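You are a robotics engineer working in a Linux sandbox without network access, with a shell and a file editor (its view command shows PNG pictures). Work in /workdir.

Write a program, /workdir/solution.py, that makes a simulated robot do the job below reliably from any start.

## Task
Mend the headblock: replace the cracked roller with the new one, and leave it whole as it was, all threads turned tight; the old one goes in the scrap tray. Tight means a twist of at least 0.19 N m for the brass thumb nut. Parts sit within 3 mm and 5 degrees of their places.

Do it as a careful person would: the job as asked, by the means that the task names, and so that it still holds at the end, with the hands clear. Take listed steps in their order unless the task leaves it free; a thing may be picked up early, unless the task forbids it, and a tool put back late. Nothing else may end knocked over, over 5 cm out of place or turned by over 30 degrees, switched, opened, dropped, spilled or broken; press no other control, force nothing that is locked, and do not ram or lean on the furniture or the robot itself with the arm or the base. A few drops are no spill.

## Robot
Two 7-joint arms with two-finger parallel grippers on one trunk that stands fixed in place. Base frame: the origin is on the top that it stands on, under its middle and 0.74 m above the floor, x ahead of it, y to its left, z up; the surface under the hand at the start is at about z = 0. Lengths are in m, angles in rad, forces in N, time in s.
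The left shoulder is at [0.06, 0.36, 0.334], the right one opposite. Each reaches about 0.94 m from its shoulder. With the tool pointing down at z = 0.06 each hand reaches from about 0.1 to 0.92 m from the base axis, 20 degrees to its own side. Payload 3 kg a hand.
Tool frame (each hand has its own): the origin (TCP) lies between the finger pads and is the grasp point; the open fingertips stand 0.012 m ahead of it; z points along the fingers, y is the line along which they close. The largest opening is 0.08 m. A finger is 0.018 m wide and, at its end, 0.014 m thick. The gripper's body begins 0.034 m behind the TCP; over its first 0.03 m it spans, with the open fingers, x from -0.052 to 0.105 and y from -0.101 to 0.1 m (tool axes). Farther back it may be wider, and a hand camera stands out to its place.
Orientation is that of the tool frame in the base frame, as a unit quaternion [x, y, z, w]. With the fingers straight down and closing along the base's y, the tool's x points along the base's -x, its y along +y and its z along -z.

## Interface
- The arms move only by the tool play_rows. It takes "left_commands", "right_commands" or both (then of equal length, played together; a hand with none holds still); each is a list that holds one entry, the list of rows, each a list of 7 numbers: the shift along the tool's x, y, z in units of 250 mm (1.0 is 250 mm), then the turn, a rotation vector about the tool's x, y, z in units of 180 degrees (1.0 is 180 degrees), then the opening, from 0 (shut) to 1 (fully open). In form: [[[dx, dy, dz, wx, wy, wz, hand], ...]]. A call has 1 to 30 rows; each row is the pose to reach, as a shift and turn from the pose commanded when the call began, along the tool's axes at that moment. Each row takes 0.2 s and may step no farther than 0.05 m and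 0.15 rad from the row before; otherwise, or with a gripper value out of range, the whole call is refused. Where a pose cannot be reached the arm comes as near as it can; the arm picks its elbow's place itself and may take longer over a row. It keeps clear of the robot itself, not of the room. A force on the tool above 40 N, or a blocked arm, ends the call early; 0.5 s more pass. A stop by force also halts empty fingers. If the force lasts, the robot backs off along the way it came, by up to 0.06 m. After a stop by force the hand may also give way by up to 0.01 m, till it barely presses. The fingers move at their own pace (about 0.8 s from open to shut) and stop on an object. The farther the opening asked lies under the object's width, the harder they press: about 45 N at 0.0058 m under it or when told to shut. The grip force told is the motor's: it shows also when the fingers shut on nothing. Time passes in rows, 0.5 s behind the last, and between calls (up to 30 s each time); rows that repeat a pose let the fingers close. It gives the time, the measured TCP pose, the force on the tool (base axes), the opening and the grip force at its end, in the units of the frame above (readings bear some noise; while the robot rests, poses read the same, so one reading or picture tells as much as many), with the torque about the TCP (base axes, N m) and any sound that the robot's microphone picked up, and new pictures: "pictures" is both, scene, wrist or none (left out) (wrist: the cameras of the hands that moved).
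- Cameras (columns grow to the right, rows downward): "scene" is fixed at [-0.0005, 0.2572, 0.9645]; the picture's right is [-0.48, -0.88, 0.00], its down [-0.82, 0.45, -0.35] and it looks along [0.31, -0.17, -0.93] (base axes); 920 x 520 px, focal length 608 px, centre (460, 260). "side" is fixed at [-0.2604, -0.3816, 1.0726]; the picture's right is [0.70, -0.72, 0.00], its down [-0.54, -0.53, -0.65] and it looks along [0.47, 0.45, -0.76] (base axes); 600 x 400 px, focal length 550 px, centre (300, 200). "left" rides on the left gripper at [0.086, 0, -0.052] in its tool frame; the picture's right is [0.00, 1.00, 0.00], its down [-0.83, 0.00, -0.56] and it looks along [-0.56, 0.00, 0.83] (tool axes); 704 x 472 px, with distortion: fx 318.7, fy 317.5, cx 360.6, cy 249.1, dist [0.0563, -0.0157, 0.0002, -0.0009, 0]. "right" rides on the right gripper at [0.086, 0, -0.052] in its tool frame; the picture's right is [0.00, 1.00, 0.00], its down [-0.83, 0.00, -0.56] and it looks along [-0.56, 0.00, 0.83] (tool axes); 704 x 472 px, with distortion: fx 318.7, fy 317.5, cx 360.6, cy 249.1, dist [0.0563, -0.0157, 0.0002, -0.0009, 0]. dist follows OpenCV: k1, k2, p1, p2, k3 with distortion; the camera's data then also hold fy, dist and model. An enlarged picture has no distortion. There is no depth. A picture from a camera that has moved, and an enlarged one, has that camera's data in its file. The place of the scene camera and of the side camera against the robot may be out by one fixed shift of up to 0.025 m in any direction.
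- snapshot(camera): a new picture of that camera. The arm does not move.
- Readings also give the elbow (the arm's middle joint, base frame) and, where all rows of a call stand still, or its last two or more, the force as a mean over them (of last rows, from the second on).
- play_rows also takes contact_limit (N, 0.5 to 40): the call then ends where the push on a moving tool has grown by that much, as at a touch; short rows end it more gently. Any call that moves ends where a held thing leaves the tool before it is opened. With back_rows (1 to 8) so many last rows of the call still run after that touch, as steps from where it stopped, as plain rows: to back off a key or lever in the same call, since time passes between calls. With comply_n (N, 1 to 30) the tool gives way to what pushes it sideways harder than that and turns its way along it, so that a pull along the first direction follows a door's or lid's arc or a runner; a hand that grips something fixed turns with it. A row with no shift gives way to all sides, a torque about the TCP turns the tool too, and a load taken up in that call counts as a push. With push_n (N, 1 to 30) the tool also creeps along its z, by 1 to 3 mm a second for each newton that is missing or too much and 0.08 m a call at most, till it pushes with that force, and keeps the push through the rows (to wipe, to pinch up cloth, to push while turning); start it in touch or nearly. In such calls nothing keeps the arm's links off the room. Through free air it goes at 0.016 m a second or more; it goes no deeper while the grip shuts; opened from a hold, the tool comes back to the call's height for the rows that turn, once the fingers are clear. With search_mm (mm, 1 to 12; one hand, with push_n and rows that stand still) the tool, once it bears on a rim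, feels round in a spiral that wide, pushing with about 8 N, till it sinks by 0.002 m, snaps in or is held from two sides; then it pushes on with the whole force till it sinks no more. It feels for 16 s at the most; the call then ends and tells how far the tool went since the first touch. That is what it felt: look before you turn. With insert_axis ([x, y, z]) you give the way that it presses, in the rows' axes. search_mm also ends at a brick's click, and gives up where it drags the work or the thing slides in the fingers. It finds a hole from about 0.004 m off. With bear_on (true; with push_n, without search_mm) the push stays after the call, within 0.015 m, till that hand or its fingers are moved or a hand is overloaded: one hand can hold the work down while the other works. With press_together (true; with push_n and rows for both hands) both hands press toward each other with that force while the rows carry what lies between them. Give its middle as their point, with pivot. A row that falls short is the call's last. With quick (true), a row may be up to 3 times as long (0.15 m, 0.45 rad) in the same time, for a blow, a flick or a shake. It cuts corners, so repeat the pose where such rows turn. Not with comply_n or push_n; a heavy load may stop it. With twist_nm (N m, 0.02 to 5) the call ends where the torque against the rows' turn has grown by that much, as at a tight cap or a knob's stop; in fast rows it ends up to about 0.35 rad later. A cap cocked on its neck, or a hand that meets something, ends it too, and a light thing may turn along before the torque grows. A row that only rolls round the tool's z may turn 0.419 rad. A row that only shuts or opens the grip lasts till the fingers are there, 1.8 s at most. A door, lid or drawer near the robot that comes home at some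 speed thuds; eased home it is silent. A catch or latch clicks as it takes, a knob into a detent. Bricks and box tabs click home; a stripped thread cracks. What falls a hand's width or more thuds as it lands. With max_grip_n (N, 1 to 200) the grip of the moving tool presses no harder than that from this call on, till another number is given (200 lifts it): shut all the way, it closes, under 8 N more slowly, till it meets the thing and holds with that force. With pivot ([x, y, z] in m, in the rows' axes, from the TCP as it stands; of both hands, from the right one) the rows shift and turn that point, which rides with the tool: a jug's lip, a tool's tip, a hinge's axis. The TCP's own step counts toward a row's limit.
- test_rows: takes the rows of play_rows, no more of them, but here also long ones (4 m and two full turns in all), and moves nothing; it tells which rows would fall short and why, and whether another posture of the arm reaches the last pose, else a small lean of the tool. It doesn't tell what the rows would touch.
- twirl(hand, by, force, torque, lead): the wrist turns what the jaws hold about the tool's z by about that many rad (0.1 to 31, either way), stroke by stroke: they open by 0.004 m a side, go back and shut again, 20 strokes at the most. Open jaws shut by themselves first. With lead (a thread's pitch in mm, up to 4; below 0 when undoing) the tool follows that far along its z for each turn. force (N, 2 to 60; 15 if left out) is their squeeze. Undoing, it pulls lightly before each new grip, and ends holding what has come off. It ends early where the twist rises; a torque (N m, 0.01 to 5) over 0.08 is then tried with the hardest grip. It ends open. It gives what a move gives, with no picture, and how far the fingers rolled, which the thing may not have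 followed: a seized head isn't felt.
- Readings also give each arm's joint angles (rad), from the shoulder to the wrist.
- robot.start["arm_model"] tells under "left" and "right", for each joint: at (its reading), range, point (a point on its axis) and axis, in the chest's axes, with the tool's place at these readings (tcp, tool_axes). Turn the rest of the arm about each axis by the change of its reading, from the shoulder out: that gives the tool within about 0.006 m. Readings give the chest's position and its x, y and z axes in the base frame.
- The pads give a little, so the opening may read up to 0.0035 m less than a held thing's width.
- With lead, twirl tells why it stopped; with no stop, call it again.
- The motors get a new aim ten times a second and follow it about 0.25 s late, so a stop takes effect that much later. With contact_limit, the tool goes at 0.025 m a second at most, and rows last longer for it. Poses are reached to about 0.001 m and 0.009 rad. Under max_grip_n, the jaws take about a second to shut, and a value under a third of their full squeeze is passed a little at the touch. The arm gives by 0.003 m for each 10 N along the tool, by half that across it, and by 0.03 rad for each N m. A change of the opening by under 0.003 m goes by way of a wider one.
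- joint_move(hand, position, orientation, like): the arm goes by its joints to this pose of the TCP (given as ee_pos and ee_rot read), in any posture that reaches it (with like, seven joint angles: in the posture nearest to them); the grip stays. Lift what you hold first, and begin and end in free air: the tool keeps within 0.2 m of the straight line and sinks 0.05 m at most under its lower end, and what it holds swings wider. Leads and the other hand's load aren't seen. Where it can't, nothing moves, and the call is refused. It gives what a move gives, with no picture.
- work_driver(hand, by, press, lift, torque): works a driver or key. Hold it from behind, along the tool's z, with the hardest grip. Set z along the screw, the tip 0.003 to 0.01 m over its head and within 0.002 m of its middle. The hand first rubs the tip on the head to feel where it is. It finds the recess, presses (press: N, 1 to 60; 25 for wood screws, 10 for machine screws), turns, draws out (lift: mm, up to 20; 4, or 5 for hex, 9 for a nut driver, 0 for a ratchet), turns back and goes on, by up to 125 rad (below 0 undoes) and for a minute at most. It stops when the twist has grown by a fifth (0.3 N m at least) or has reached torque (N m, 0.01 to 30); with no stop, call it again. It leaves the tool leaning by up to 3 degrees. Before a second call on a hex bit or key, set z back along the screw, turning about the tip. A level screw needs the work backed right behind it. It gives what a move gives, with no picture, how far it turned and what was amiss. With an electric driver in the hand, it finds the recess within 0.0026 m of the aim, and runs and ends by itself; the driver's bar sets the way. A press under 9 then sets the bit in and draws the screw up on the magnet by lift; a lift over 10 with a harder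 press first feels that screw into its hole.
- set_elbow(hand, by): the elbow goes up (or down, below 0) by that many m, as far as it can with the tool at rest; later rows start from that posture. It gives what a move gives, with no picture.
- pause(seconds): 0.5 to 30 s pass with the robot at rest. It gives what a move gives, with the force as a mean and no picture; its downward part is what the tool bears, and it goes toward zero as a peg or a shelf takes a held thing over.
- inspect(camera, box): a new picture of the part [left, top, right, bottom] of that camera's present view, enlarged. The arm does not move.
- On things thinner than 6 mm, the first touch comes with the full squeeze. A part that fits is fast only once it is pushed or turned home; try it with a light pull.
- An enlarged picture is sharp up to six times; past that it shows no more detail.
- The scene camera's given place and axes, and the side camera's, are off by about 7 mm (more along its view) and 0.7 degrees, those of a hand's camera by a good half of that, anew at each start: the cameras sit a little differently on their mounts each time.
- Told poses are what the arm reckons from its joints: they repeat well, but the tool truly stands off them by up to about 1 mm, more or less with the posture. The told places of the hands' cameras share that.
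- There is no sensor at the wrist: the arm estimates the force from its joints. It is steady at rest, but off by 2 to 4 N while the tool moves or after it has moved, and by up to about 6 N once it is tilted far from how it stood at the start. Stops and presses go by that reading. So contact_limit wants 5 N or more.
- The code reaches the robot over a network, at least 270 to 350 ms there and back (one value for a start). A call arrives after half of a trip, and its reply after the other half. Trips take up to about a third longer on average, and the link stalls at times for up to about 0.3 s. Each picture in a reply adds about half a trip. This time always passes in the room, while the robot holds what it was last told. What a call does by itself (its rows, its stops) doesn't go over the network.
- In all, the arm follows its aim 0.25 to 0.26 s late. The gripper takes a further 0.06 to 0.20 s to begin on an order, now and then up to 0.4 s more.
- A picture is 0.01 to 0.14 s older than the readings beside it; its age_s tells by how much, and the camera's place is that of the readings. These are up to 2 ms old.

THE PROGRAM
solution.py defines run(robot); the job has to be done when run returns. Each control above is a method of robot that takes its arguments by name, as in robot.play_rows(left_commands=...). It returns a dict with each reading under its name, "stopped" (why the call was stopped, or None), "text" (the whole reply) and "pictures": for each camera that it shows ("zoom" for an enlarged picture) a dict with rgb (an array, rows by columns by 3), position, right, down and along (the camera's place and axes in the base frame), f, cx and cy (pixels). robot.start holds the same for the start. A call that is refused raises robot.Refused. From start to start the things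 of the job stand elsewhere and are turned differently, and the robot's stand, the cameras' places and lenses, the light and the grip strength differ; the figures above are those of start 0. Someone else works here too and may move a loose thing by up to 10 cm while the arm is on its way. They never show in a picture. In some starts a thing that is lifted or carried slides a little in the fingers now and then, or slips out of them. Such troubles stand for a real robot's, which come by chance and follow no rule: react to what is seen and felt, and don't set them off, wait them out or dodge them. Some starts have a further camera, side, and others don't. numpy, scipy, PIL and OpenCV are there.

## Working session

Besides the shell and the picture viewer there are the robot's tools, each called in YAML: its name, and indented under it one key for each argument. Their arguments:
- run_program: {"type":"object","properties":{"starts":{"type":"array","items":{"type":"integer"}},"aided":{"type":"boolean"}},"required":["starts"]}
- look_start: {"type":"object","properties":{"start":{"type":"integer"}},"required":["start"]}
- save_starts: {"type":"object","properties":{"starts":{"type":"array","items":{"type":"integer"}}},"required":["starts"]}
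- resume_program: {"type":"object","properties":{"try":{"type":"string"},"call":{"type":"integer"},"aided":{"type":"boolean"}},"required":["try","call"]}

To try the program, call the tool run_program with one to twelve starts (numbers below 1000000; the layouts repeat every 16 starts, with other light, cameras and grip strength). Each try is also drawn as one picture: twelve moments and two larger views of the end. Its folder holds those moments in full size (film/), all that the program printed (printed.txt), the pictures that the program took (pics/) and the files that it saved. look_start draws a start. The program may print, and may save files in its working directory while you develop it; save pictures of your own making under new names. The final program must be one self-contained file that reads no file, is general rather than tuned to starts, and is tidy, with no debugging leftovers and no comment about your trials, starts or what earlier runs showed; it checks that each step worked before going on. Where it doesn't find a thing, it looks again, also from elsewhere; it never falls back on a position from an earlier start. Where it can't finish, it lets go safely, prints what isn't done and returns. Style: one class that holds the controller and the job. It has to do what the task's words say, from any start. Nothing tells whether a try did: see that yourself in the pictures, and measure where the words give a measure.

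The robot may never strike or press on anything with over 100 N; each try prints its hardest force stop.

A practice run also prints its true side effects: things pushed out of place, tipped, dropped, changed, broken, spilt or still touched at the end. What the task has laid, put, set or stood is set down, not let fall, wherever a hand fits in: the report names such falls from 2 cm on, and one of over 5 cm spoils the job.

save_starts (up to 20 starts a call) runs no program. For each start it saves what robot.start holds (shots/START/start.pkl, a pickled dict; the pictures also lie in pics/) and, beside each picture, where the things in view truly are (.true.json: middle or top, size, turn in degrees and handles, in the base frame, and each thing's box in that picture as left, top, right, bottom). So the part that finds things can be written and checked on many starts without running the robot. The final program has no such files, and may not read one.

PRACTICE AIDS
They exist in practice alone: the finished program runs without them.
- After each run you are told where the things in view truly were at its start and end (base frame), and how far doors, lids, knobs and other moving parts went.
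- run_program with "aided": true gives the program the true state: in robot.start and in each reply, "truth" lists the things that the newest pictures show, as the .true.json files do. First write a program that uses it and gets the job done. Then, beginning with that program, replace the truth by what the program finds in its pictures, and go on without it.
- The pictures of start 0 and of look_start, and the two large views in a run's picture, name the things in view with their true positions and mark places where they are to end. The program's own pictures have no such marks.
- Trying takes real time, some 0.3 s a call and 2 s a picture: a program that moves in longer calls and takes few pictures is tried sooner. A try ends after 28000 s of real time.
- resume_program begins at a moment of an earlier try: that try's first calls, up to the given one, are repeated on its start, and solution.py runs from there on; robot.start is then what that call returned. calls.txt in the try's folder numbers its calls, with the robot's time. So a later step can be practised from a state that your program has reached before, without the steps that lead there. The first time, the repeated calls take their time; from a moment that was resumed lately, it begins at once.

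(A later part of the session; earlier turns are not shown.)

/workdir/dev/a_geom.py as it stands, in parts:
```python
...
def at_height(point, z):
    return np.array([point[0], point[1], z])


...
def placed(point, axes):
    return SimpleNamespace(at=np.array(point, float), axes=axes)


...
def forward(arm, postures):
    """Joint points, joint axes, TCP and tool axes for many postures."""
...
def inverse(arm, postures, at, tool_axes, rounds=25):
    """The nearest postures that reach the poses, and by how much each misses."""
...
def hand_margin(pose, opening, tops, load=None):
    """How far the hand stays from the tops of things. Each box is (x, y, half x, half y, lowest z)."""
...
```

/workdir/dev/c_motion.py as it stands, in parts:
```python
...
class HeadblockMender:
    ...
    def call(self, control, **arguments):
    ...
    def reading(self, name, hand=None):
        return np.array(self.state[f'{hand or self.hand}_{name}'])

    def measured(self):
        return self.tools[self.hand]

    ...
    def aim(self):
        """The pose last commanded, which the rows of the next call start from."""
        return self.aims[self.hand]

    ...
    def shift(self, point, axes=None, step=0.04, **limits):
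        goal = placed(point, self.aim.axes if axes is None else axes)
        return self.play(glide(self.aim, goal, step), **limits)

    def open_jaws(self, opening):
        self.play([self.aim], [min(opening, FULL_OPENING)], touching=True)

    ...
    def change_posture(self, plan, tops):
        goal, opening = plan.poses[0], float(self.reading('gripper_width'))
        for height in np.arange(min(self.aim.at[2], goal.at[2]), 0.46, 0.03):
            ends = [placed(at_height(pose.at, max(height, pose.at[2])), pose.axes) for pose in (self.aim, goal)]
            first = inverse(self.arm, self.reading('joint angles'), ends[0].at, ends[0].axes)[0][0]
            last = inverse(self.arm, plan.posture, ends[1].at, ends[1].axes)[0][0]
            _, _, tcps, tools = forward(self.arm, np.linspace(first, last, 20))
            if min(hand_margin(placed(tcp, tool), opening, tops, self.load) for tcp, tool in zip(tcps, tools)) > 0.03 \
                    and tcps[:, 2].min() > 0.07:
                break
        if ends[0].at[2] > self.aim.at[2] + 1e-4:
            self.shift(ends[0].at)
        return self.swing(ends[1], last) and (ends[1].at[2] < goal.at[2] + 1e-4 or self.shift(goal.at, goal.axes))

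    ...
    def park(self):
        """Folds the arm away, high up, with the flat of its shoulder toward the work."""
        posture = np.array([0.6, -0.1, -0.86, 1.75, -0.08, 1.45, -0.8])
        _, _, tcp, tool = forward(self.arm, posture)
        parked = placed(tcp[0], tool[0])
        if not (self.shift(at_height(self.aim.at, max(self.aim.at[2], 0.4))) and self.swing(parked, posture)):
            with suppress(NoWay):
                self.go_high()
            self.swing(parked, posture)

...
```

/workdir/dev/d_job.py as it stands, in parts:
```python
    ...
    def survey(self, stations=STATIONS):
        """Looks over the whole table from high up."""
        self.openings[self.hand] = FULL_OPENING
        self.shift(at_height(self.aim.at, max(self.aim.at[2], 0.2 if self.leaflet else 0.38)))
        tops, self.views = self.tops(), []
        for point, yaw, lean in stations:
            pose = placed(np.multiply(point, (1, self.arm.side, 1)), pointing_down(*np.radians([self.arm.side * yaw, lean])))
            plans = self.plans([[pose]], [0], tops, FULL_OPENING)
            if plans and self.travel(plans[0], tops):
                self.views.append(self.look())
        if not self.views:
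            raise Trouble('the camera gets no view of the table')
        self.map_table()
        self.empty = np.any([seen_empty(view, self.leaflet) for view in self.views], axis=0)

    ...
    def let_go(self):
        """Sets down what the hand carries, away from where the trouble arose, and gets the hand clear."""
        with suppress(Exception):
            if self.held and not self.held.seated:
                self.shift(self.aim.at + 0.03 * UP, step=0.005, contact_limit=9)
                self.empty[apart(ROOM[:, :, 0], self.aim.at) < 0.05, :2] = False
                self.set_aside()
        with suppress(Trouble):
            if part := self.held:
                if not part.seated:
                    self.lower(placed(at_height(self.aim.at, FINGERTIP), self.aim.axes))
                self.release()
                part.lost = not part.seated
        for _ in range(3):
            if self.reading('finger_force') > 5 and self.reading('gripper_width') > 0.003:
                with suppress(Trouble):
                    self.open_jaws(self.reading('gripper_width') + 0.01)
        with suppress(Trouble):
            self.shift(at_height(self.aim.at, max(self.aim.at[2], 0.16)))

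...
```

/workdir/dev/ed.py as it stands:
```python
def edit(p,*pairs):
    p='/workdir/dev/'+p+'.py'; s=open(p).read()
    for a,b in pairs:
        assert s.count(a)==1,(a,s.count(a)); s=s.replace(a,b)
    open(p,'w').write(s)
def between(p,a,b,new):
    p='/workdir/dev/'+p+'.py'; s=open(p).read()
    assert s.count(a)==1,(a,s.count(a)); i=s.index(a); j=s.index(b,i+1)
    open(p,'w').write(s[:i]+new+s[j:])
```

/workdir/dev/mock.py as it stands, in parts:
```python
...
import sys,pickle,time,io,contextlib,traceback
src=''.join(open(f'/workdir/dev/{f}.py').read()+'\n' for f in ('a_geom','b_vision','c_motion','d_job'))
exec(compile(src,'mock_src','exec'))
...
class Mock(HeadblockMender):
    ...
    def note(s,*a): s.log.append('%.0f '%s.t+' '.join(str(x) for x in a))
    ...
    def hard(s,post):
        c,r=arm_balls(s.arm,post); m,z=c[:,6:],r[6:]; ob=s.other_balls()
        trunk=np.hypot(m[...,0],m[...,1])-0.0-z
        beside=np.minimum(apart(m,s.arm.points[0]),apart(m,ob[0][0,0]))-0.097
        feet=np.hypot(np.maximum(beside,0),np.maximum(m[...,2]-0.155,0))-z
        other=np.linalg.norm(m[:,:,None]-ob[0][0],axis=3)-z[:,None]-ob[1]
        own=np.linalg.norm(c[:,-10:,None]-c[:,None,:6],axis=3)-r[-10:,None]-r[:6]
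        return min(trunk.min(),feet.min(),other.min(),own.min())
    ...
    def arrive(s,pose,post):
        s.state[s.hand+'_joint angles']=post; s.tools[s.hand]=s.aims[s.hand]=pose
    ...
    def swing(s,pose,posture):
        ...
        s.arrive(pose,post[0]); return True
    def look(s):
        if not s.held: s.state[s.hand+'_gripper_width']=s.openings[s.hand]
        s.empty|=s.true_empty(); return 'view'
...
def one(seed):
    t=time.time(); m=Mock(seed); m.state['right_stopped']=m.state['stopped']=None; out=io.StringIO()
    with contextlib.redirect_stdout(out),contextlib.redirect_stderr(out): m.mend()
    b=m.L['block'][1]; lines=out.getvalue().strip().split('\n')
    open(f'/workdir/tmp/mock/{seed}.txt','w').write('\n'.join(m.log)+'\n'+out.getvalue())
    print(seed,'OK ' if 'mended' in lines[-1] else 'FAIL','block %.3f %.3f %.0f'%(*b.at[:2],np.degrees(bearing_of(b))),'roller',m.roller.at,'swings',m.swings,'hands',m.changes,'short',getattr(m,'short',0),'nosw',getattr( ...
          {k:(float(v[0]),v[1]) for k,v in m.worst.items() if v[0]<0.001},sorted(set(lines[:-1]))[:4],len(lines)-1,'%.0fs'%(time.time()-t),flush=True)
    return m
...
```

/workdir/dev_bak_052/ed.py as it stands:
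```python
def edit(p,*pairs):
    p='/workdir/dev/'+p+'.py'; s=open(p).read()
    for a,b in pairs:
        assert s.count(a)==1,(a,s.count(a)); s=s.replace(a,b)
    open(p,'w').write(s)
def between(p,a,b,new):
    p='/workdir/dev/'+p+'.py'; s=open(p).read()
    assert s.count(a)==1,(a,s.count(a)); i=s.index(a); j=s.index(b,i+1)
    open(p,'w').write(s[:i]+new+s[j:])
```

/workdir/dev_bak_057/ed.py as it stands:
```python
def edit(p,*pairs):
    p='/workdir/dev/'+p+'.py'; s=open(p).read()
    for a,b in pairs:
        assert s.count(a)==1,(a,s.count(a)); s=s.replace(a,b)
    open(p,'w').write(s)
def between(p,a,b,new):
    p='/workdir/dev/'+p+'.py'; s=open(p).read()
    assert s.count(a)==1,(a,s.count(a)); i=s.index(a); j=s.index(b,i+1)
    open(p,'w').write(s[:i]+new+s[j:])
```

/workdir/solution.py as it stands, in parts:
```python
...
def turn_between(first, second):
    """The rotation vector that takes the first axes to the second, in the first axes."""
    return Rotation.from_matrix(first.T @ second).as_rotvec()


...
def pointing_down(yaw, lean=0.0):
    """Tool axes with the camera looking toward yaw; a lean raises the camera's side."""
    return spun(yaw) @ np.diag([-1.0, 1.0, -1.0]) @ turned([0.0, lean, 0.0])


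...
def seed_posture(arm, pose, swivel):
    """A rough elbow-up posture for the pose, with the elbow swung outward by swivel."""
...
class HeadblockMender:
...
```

```bash
cd /workdir; cat > tmp/p1.py <<'EOF'
import sys; sys.path.insert(0,'dev')
from ed import *
edit('c_motion',
("""    def open_jaws(self, opening):
""","""    def rise(self, height):
        \"\"\"Takes the hand straight up to that height, with the elbow raised if the arm is in its own way.\"\"\"
        point, axes = at_height(self.aim.at, max(self.aim.at[2], height)), self.aim.axes
        if self.shift(point):
            return True
        with suppress(NoWay):
            self.call('set_elbow', hand=self.hand, by=0.2)
        self.note('ELBOW', self.reading('joint angles'), self.measured().at)  # dev
        return self.shift(point, axes)

    def open_jaws(self, opening):
"""),
("""        goal, opening = plan.poses[0], float(self.reading('gripper_width'))
        for height in np.arange(min(self.aim.at[2], goal.at[2]), 0.46, 0.03):
""","""        \"\"\"Swings to the plan's first pose and posture, over the things on the way; tells whether the hand got there.\"\"\"
        def clear(postures):
            _, _, tcps, tools = forward(self.arm, postures)
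            margins = [hand_margin(placed(tcp, tool), opening, tops, self.load) for tcp, tool in zip(tcps, tools)]
            return min(margins) > 0.03 and tcps[:, 2].min() > 0.07

        goal, opening = plan.poses[0], float(self.reading('gripper_width'))
        for height in np.arange(min(self.aim.at[2], goal.at[2]), 0.46, 0.03):
"""),
("""            _, _, tcps, tools = forward(self.arm, np.linspace(first, last, 20))
            if min(hand_margin(placed(tcp, tool), opening, tops, self.load) for tcp, tool in zip(tcps, tools)) > 0.03 \\
                    and tcps[:, 2].min() > 0.07:
                break
        if ends[0].at[2] > self.aim.at[2] + 1e-4:
            self.shift(ends[0].at)
""","""            if clear(np.linspace(first, last, 20)):
                break
        if height > self.aim.at[2] + 1e-4 and not self.rise(height) and not clear(np.linspace(self.reading('joint angles'), last, 20)):
            return False
"""),
("(self.shift(at_height(self.aim.at, max(self.aim.at[2], 0.4))) and self.swing(parked, posture))","(self.rise(0.4) and self.swing(parked, posture))"),
)
edit('d_job',
("self.shift(at_height(self.aim.at, max(self.aim.at[2], 0.2 if self.leaflet else 0.38)))","self.rise(0.2 if self.leaflet else 0.38)"),
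("self.shift(at_height(self.aim.at, max(self.aim.at[2], 0.16)))","self.rise(0.16)"),
)
EOF
python3 tmp/p1.py
python3 - <<'EOF'
s=open('/workdir/dev/mock.py').read()
s=s.replace("""    def look(s):
""","""    def call(s,control,**k):
        assert control=='set_elbow'
        post=s.reading('joint angles'); s.elbows=getattr(s,'elbows',0)+1
        z=lambda q: forward(s.arm,q)[0][0,3,2]
        for _ in range(40):
            best=post
            for d in (-0.1,0.1):
                q=post.copy(); q[2]+=d; q[0]-=d
                q,miss=inverse(s.arm,q,s.aim.at,s.aim.axes)
                if miss[0]<0.002 and s.hard(q)>-0.005 and z(q[0])>z(best)+1e-4: best=q[0]
            if best is post: break
            post=best
        s.arrive(s.aim,post)
    def look(s):
""").replace("'drawn',getattr(m,'drawn',0),","'drawn',getattr(m,'drawn',0),'elb',getattr(m,'elbows',0),")
open('/workdir/dev/mock.py','w').write(s)
EOF
(python3 dev/mock.py 110 111 & python3 dev/mock.py 131 132; wait); grep -n -A6 -m2 ELBOW tmp/mock/131.txt tmp/mock/110.txt; grep -n "set_elbow" runs/*/calls.txt | head
```

```text
110 OK  block 0.181 -0.012 -93 roller [0.342 0.047 0.01 ] swings [4, 5, 6, 6, 5] hands 4 short 3 nosw 5 drawn 0 elb 1 {} ['take off the first nut: the nut sticks.'] 1 15s
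131 OK  block 0.234 0.079 -97 roller [0.068 0.154 0.01 ] swings [6, 6, 6, 6] hands 2 short 1 nosw 4 drawn 0 elb 1 {} [] 0 17s
tmp/mock/131.txt:39:210 ELBOW [-2.534 -0.099  2.862  2.912  0.199  0.138  1.705] [ 0.38  -0.27   0.065]
tmp/mock/131.txt-40-223 plan 1 margin 0.081 room 0.009 [0.234 0.079 0.061] yaw 83 lean 0.00
tmp/mock/131.txt-41-227 fetch cover q 1.00 [0.234 0.079 0.052] [0. 0. 0.] 
tmp/mock/131.txt-42-231 lower gap 0.0 off [0. 0.] [0. 0. 0.]
tmp/mock/131.txt-43-232 shut 38 0.0495 0.1 [0. 0. 0.]
tmp/mock/131.txt-44-234 plan 19 margin 0.095 room 0.025 [ 0.5   -0.39   0.018] yaw 150 lean -0.00
tmp/mock/131.txt-45-245 lower gap 0.0 off [0. 0.] [0. 0. 0.]
--
tmp/mock/110.txt:52:141 ELBOW [ 1.334  0.291 -0.016  2.507  0.015  0.344  0.466] [ 0.177 -0.09   0.073]
tmp/mock/110.txt-53-143 STEP take off the first nut
tmp/mock/110.txt-54-153 plan 7 margin 0.022 room 0.029 [ 0.177 -0.09   0.073] yaw 64 lean 0.00
tmp/mock/110.txt-55-159 fetch nut q 1.00 [ 0.177 -0.09   0.065] [0. 0. 0.] 
tmp/mock/110.txt-56-163 lower gap 0.0 off [0. 0.] [0. 0. 0.]
tmp/mock/110.txt-57-164 shut 48 0.025500000000000002 0.1 [0. 0. 0.]
tmp/mock/110.txt-58-178 regrip 0.025500000000000002 [ 0.177 -0.09   0.073] [0. 0. 0.] 0.0
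```

```bash
cd /workdir; (MOVE=1 nohup python3 dev/mock.py 200 250 > tmp/mockA.txt 2>&1 &); ls runs | tail -14; cat dev/xp; cat dev/build.py; cat dev/x2.py; sed -n 1,40p runs/057_start254/calls.txt
```

```text
055_start114
056_start252
057_start254
057_start255
057_start256
057_start257
057_start258
057_start261
057_start262
057_start263
057_start264
057_start265
057_start266
057_start267
#!/bin/bash
cd /workdir; python3 dev/build.py >/dev/null; cat solution.py dev/xb.py dev/x2.py > tmp/s.py; cp tmp/s.py solution.py
import sys,re
final=len(sys.argv)>1
R=lambda n:open(f'/workdir/dev/{n}.py').read().strip('\n')
s=R('a_geom')+'\n\n\n'+R('b_vision')+'\n\n\n'+R('c_motion')+'\n\n'+R('d_job')+'\n'+('' if final else '\n'+R('e_dev')+'\n')+'\n\n'+R('f_run')+'\n'
if final: s=''.join(l for l in s.splitlines(True) if not l.rstrip().endswith('# dev'))
compile(s,'solution.py','exec'); open('/workdir/solution.py','w').write(s); print(len(s.splitlines()),'lines')
def run(robot):
    m = restore(robot, '054_start252', 27)
    ok = m.attempt('x', lambda: None)
    print(ok, [(p.name, p.seated, p.lost, p.pose and p.pose.at) for p in m.parts])
1 1.5 s play_rows
2 3.8 s joint_move
3 5.2 s play_rows
4 5.5 s test_rows
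5 8.7 s play_rows
6 9.0 s snapshot
7 9.5 s test_rows
8 12.9 s play_rows
9 13.2 s snapshot
10 13.7 s test_rows
11 16.1 s play_rows
12 16.4 s snapshot
13 18.7 s test_rows
14 22.5 s play_rows
15 22.8 s snapshot
16 23.9 s test_rows
17 25.3 s play_rows
18 25.6 s snapshot
19 26.8 s test_rows
20 29.2 s play_rows
21 29.6 s snapshot
22 30.6 s test_rows
23 33.0 s play_rows
24 33.3 s snapshot
25 34.3 s test_rows
26 36.8 s play_rows
27 37.1 s snapshot
28 38.1 s test_rows
29 39.3 s play_rows
30 39.6 s snapshot
31 43.0 s play_rows
32 43.4 s test_rows
33 48.8 s play_rows
34 49.1 s snapshot
35 49.6 s test_rows
36 53.0 s play_rows
37 53.3 s snapshot
38 53.8 s test_rows
39 56.0 s play_rows
40 56.3 s snapshot
```

```bash
cd /workdir; cat > dev/x2.py <<'EOF'
def run(robot):
    m = HeadblockMender(robot)
    np.set_printoptions(precision=3, suppress=True, linewidth=200)
    tops = np.zeros((0, 3))
    for point, yaw, swivel in (((0.2, -0.05, 0.2), 1.0, 1.4), ((0.38, -0.2, 0.2), -1.5, 1.4)):
        pose = placed(point, pointing_down(yaw))
        posture = inverse(m.arm, seed_posture(m.arm, pose, swivel), pose.at, pose.axes)[0][0]
        print('want', posture, m.swing(pose, posture), m.reading('joint angles'), m.reading('elbow'), m.measured().at)
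        reply = m.call('set_elbow', hand=m.hand, by=0.2)
        print(reply['text'][:300], reply['stopped'])
        print('after', m.reading('joint angles'), m.reading('elbow'), m.measured().at, turn_between(pose.axes, m.measured().axes))
        print(m.rise(0.3), m.measured().at, m.reading('joint angles'))
EOF
dev/xp; tail -15 solution.py | head -3
```

```text
        m.look()
        print(tag,'OK' if ok else 'FAILED','%.0f+%.0f s'%(t1-t0,m.state['time_s']-t1),'seated' if part.seated else part.pose.at,m.true(part,m.pose_of(part)),flush=True)
        if not ok: break
```

resume_program:
  try: "057_start254"
  call: 5

```text
start 254: the program ran to its end; ended at 25 s after 6 calls; force stops 0; side effects: none; picture: runs/058_start254/film.png
truly, at the start (base frame, m): headblock middle [0.267, 0.136, 0.035], turned -106.0 degrees; new roller middle [0.295, 0.352, 0.014], turned -165.0 degrees; head cover middle [0.267, 0.136, 0.053], turned -106.0 degrees; brass thumb nut middle [0.288, 0.211, 0.065], turned -106.0 degrees; brass thumb nut middle [0.245, 0.061, 0.065], turned -106.0 degrees; cracked roller middle [0.245, 0.105, 0.034], turned -106.0 degrees; scrap tray top [0.291, -0.128, 0.004], turned -57.0 degrees; green tile block middle [0.56, 0.46, 0.048], turned 89.0 degrees; green tour shirt middle [0.343, 0.591, 0.032], its own corners (two of the hem, then the upper outer ends) [[0.264, 0.587, 0.001], [0.336, 0.595, 0.001], [0.392, 0.493, 0.001], [0.288, 0.668, 0.001]], the middle of its top edge [0.427, 0.569, 0.005], 20% lying open; headblock leaflet middle [0.532, 0.141, 0.133], turned -99.0 degrees; green spares tray middle [0.319, 0.383, 0.006], turned -96.0 degrees; step five key middle [0.611, 0.789, 0.123], slid to -0.0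 (shut 0.0, open 0.003); step six key middle [0.653, 0.789, 0.123], slid to -0.0 (shut 0.0, open 0.003); step seven key middle [0.695, 0.789, 0.123], slid to -0.0 (shut 0.0, open 0.003); step eight key middle [0.737, 0.789, 0.123], slid to -0.0 (shut 0.0, open 0.003); plectrum tin middle [0.14, 0.5, 0.008], turned -87.0 degrees
truly, at the end (base frame, m): headblock middle [0.267, 0.136, 0.035], turned -106.0 degrees; new roller middle [0.295, 0.352, 0.014], turned -165.0 degrees; head cover middle [0.267, 0.136, 0.053], turned -106.0 degrees; brass thumb nut middle [0.288, 0.211, 0.065], turned -106.0 degrees; brass thumb nut middle [0.245, 0.061, 0.065], turned -106.0 degrees; cracked roller middle [0.245, 0.105, 0.034], turned -106.0 degrees; scrap tray top [0.291, -0.128, 0.004], turned -57.0 degrees; scrap tray middle [0.291, -0.128, 0.014], turned -57.0 degrees; red tour shirt middle [0.337, -0.369, 0.032], its own corners (two of the hem, then the upper outer ends) [[0.416, -0.365, 0.001], [0.344, -0.373, 0.001], [0.288, -0.271, 0.001], [0.392, -0.446, 0.001]], the middle of its top edge [0.253, -0.347, 0.005], 20% lying open; red pedal lead middle [0.305, -0.491, -0.009]; headblock leaflet middle [0.532, 0.141, 0.133], turned -99.0 degrees; yellow pedal lead middle [0.305, -0.507, -0.009]; green tile block middle [0.56, 0.46, 0.048], turned 89.0 degrees
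truly, parts that move: step five key slides from 0 (shut) to 3 (open) mm: -0 at the start, -0 to -0 on the way, -0 at the end; step six key slides from 0 (shut) to 3 (open) mm: -0 at the start, -0 to -0 on the way, -0 at the end; step seven key slides from 0 (shut) to 3 (open) mm: -0 at the start, -0 to -0 on the way, -0 at the end; step eight key slides from 0 (shut) to 3 (open) mm: -0 at the start, -0 to -0 on the way, -0 at the end
want [-1.065  0.712  2.091  2.827 -0.808  0.903  0.727] True [-1.054  0.73   2.077  2.826 -0.824  0.913  0.738] [ 0.212 -0.482  0.596] [ 0.201 -0.05   0.2  ]
time_s: 14.5
left_ee_pos: [0.5772, 0.5248, 0.4857]
left_ee_rot: [0.271, 0.963, 0.001, 0.003]
left_wrist_force: [1.1, 0.1, -0.7]
left_wrist_torque: [-0.08, -0.08, 0.04]
left_gripper_width: 0.08
left_finger_force: 0.1
left_joint angles: [0.569, -0.094, -0.836, 1.749, -0.068, 1.452, -0.805]
left_elbow: None
after [-1.627  0.443  2.717  2.876 -0.276  0.691  0.34 ] [ 0.09  -0.429  0.652] [ 0.201 -0.05   0.2  ] [-0.004 -0.     0.001]
True [ 0.2   -0.051  0.3  ] [-1.395  0.742  2.56   2.733 -0.428  1.096  0.501]
want [-1.584  0.798  1.946  2.759 -0.923  0.989 -3.648] True [-1.56   0.846  1.927  2.756 -0.965  1.026 -3.627] [ 0.14  -0.577  0.565] [ 0.38 -0.2   0.2 ]
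time_s: 23.5
left_ee_pos: [0.5772, 0.5247, 0.4857]
left_ee_rot: [0.271, 0.963, 0.001, 0.003]
left_wrist_force: [-0.4, -0.9, 0.2]
left_wrist_torque: [0.11, -0.3, -0.02]
left_gripper_width: 0.08
left_finger_force: 0.0
left_joint angles: [0.569, -0.096, -0.836, 1.749, -0.07, 1.452, -0.805]
left_elbow:  None
after [-1.56   0.845  1.927  2.756 -0.965  1.026 -3.625] [ 0.14  -0.577  0.565] [ 0.38 -0.2   0.2 ] [-0.003 -0.    -0.001]
True [ 0.379 -0.2    0.3  ] [-1.48   1.154  2.117  2.623 -0.908  1.454 -3.562]
```

```bash
cd /workdir; python3 dev/build.py; python3 dev/undef.py; cat tmp/mockA.txt
```

```text
1899 lines
undefined set()
no attr {'__dict__'}
unused methods {'mend', '__init__'}
unused {'run'}
200 OK  block 0.301 -0.022 -124 roller [0.231 0.048 0.01 ] swings [6, 6, 6, 6] hands 1 short 0 nosw 1 drawn 0 elb 0 {} [] 0 13s
201 OK  block 0.256 0.148 -106 roller [0.134 0.214 0.01 ] swings [6, 6, 6, 6] hands 0 short 0 nosw 0 drawn 0 elb 0 {} [] 0 12s
202 OK  block 0.164 0.025 -138 roller [0.143 0.212 0.01 ] swings [1, 6, 2, 6] hands 5 short 0 nosw 12 drawn 0 elb 0 {'leaflet': (-0.002, 'do up the first nut'), 'spares': (-0.002, 'put the cover on'), 'tile': (-0.001, 'do up the second nut')} ['do up the second nut: the arm finds no way to the nut.'] 1 20s
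203 FAIL block 0.228 0.079 -101 roller [0.35  0.122 0.01 ] swings [6, 6] hands 8 short 0 nosw 0 drawn 0 elb 0 {} ['put the cover on: the arm finds no way to the cover.'] 8 14s
204 OK  block 0.169 0.094 -126 roller [0.23  0.262 0.01 ] swings [1, 6, 1, 6] hands 0 short 0 nosw 2 drawn 0 elb 0 {} [] 0 13s
```

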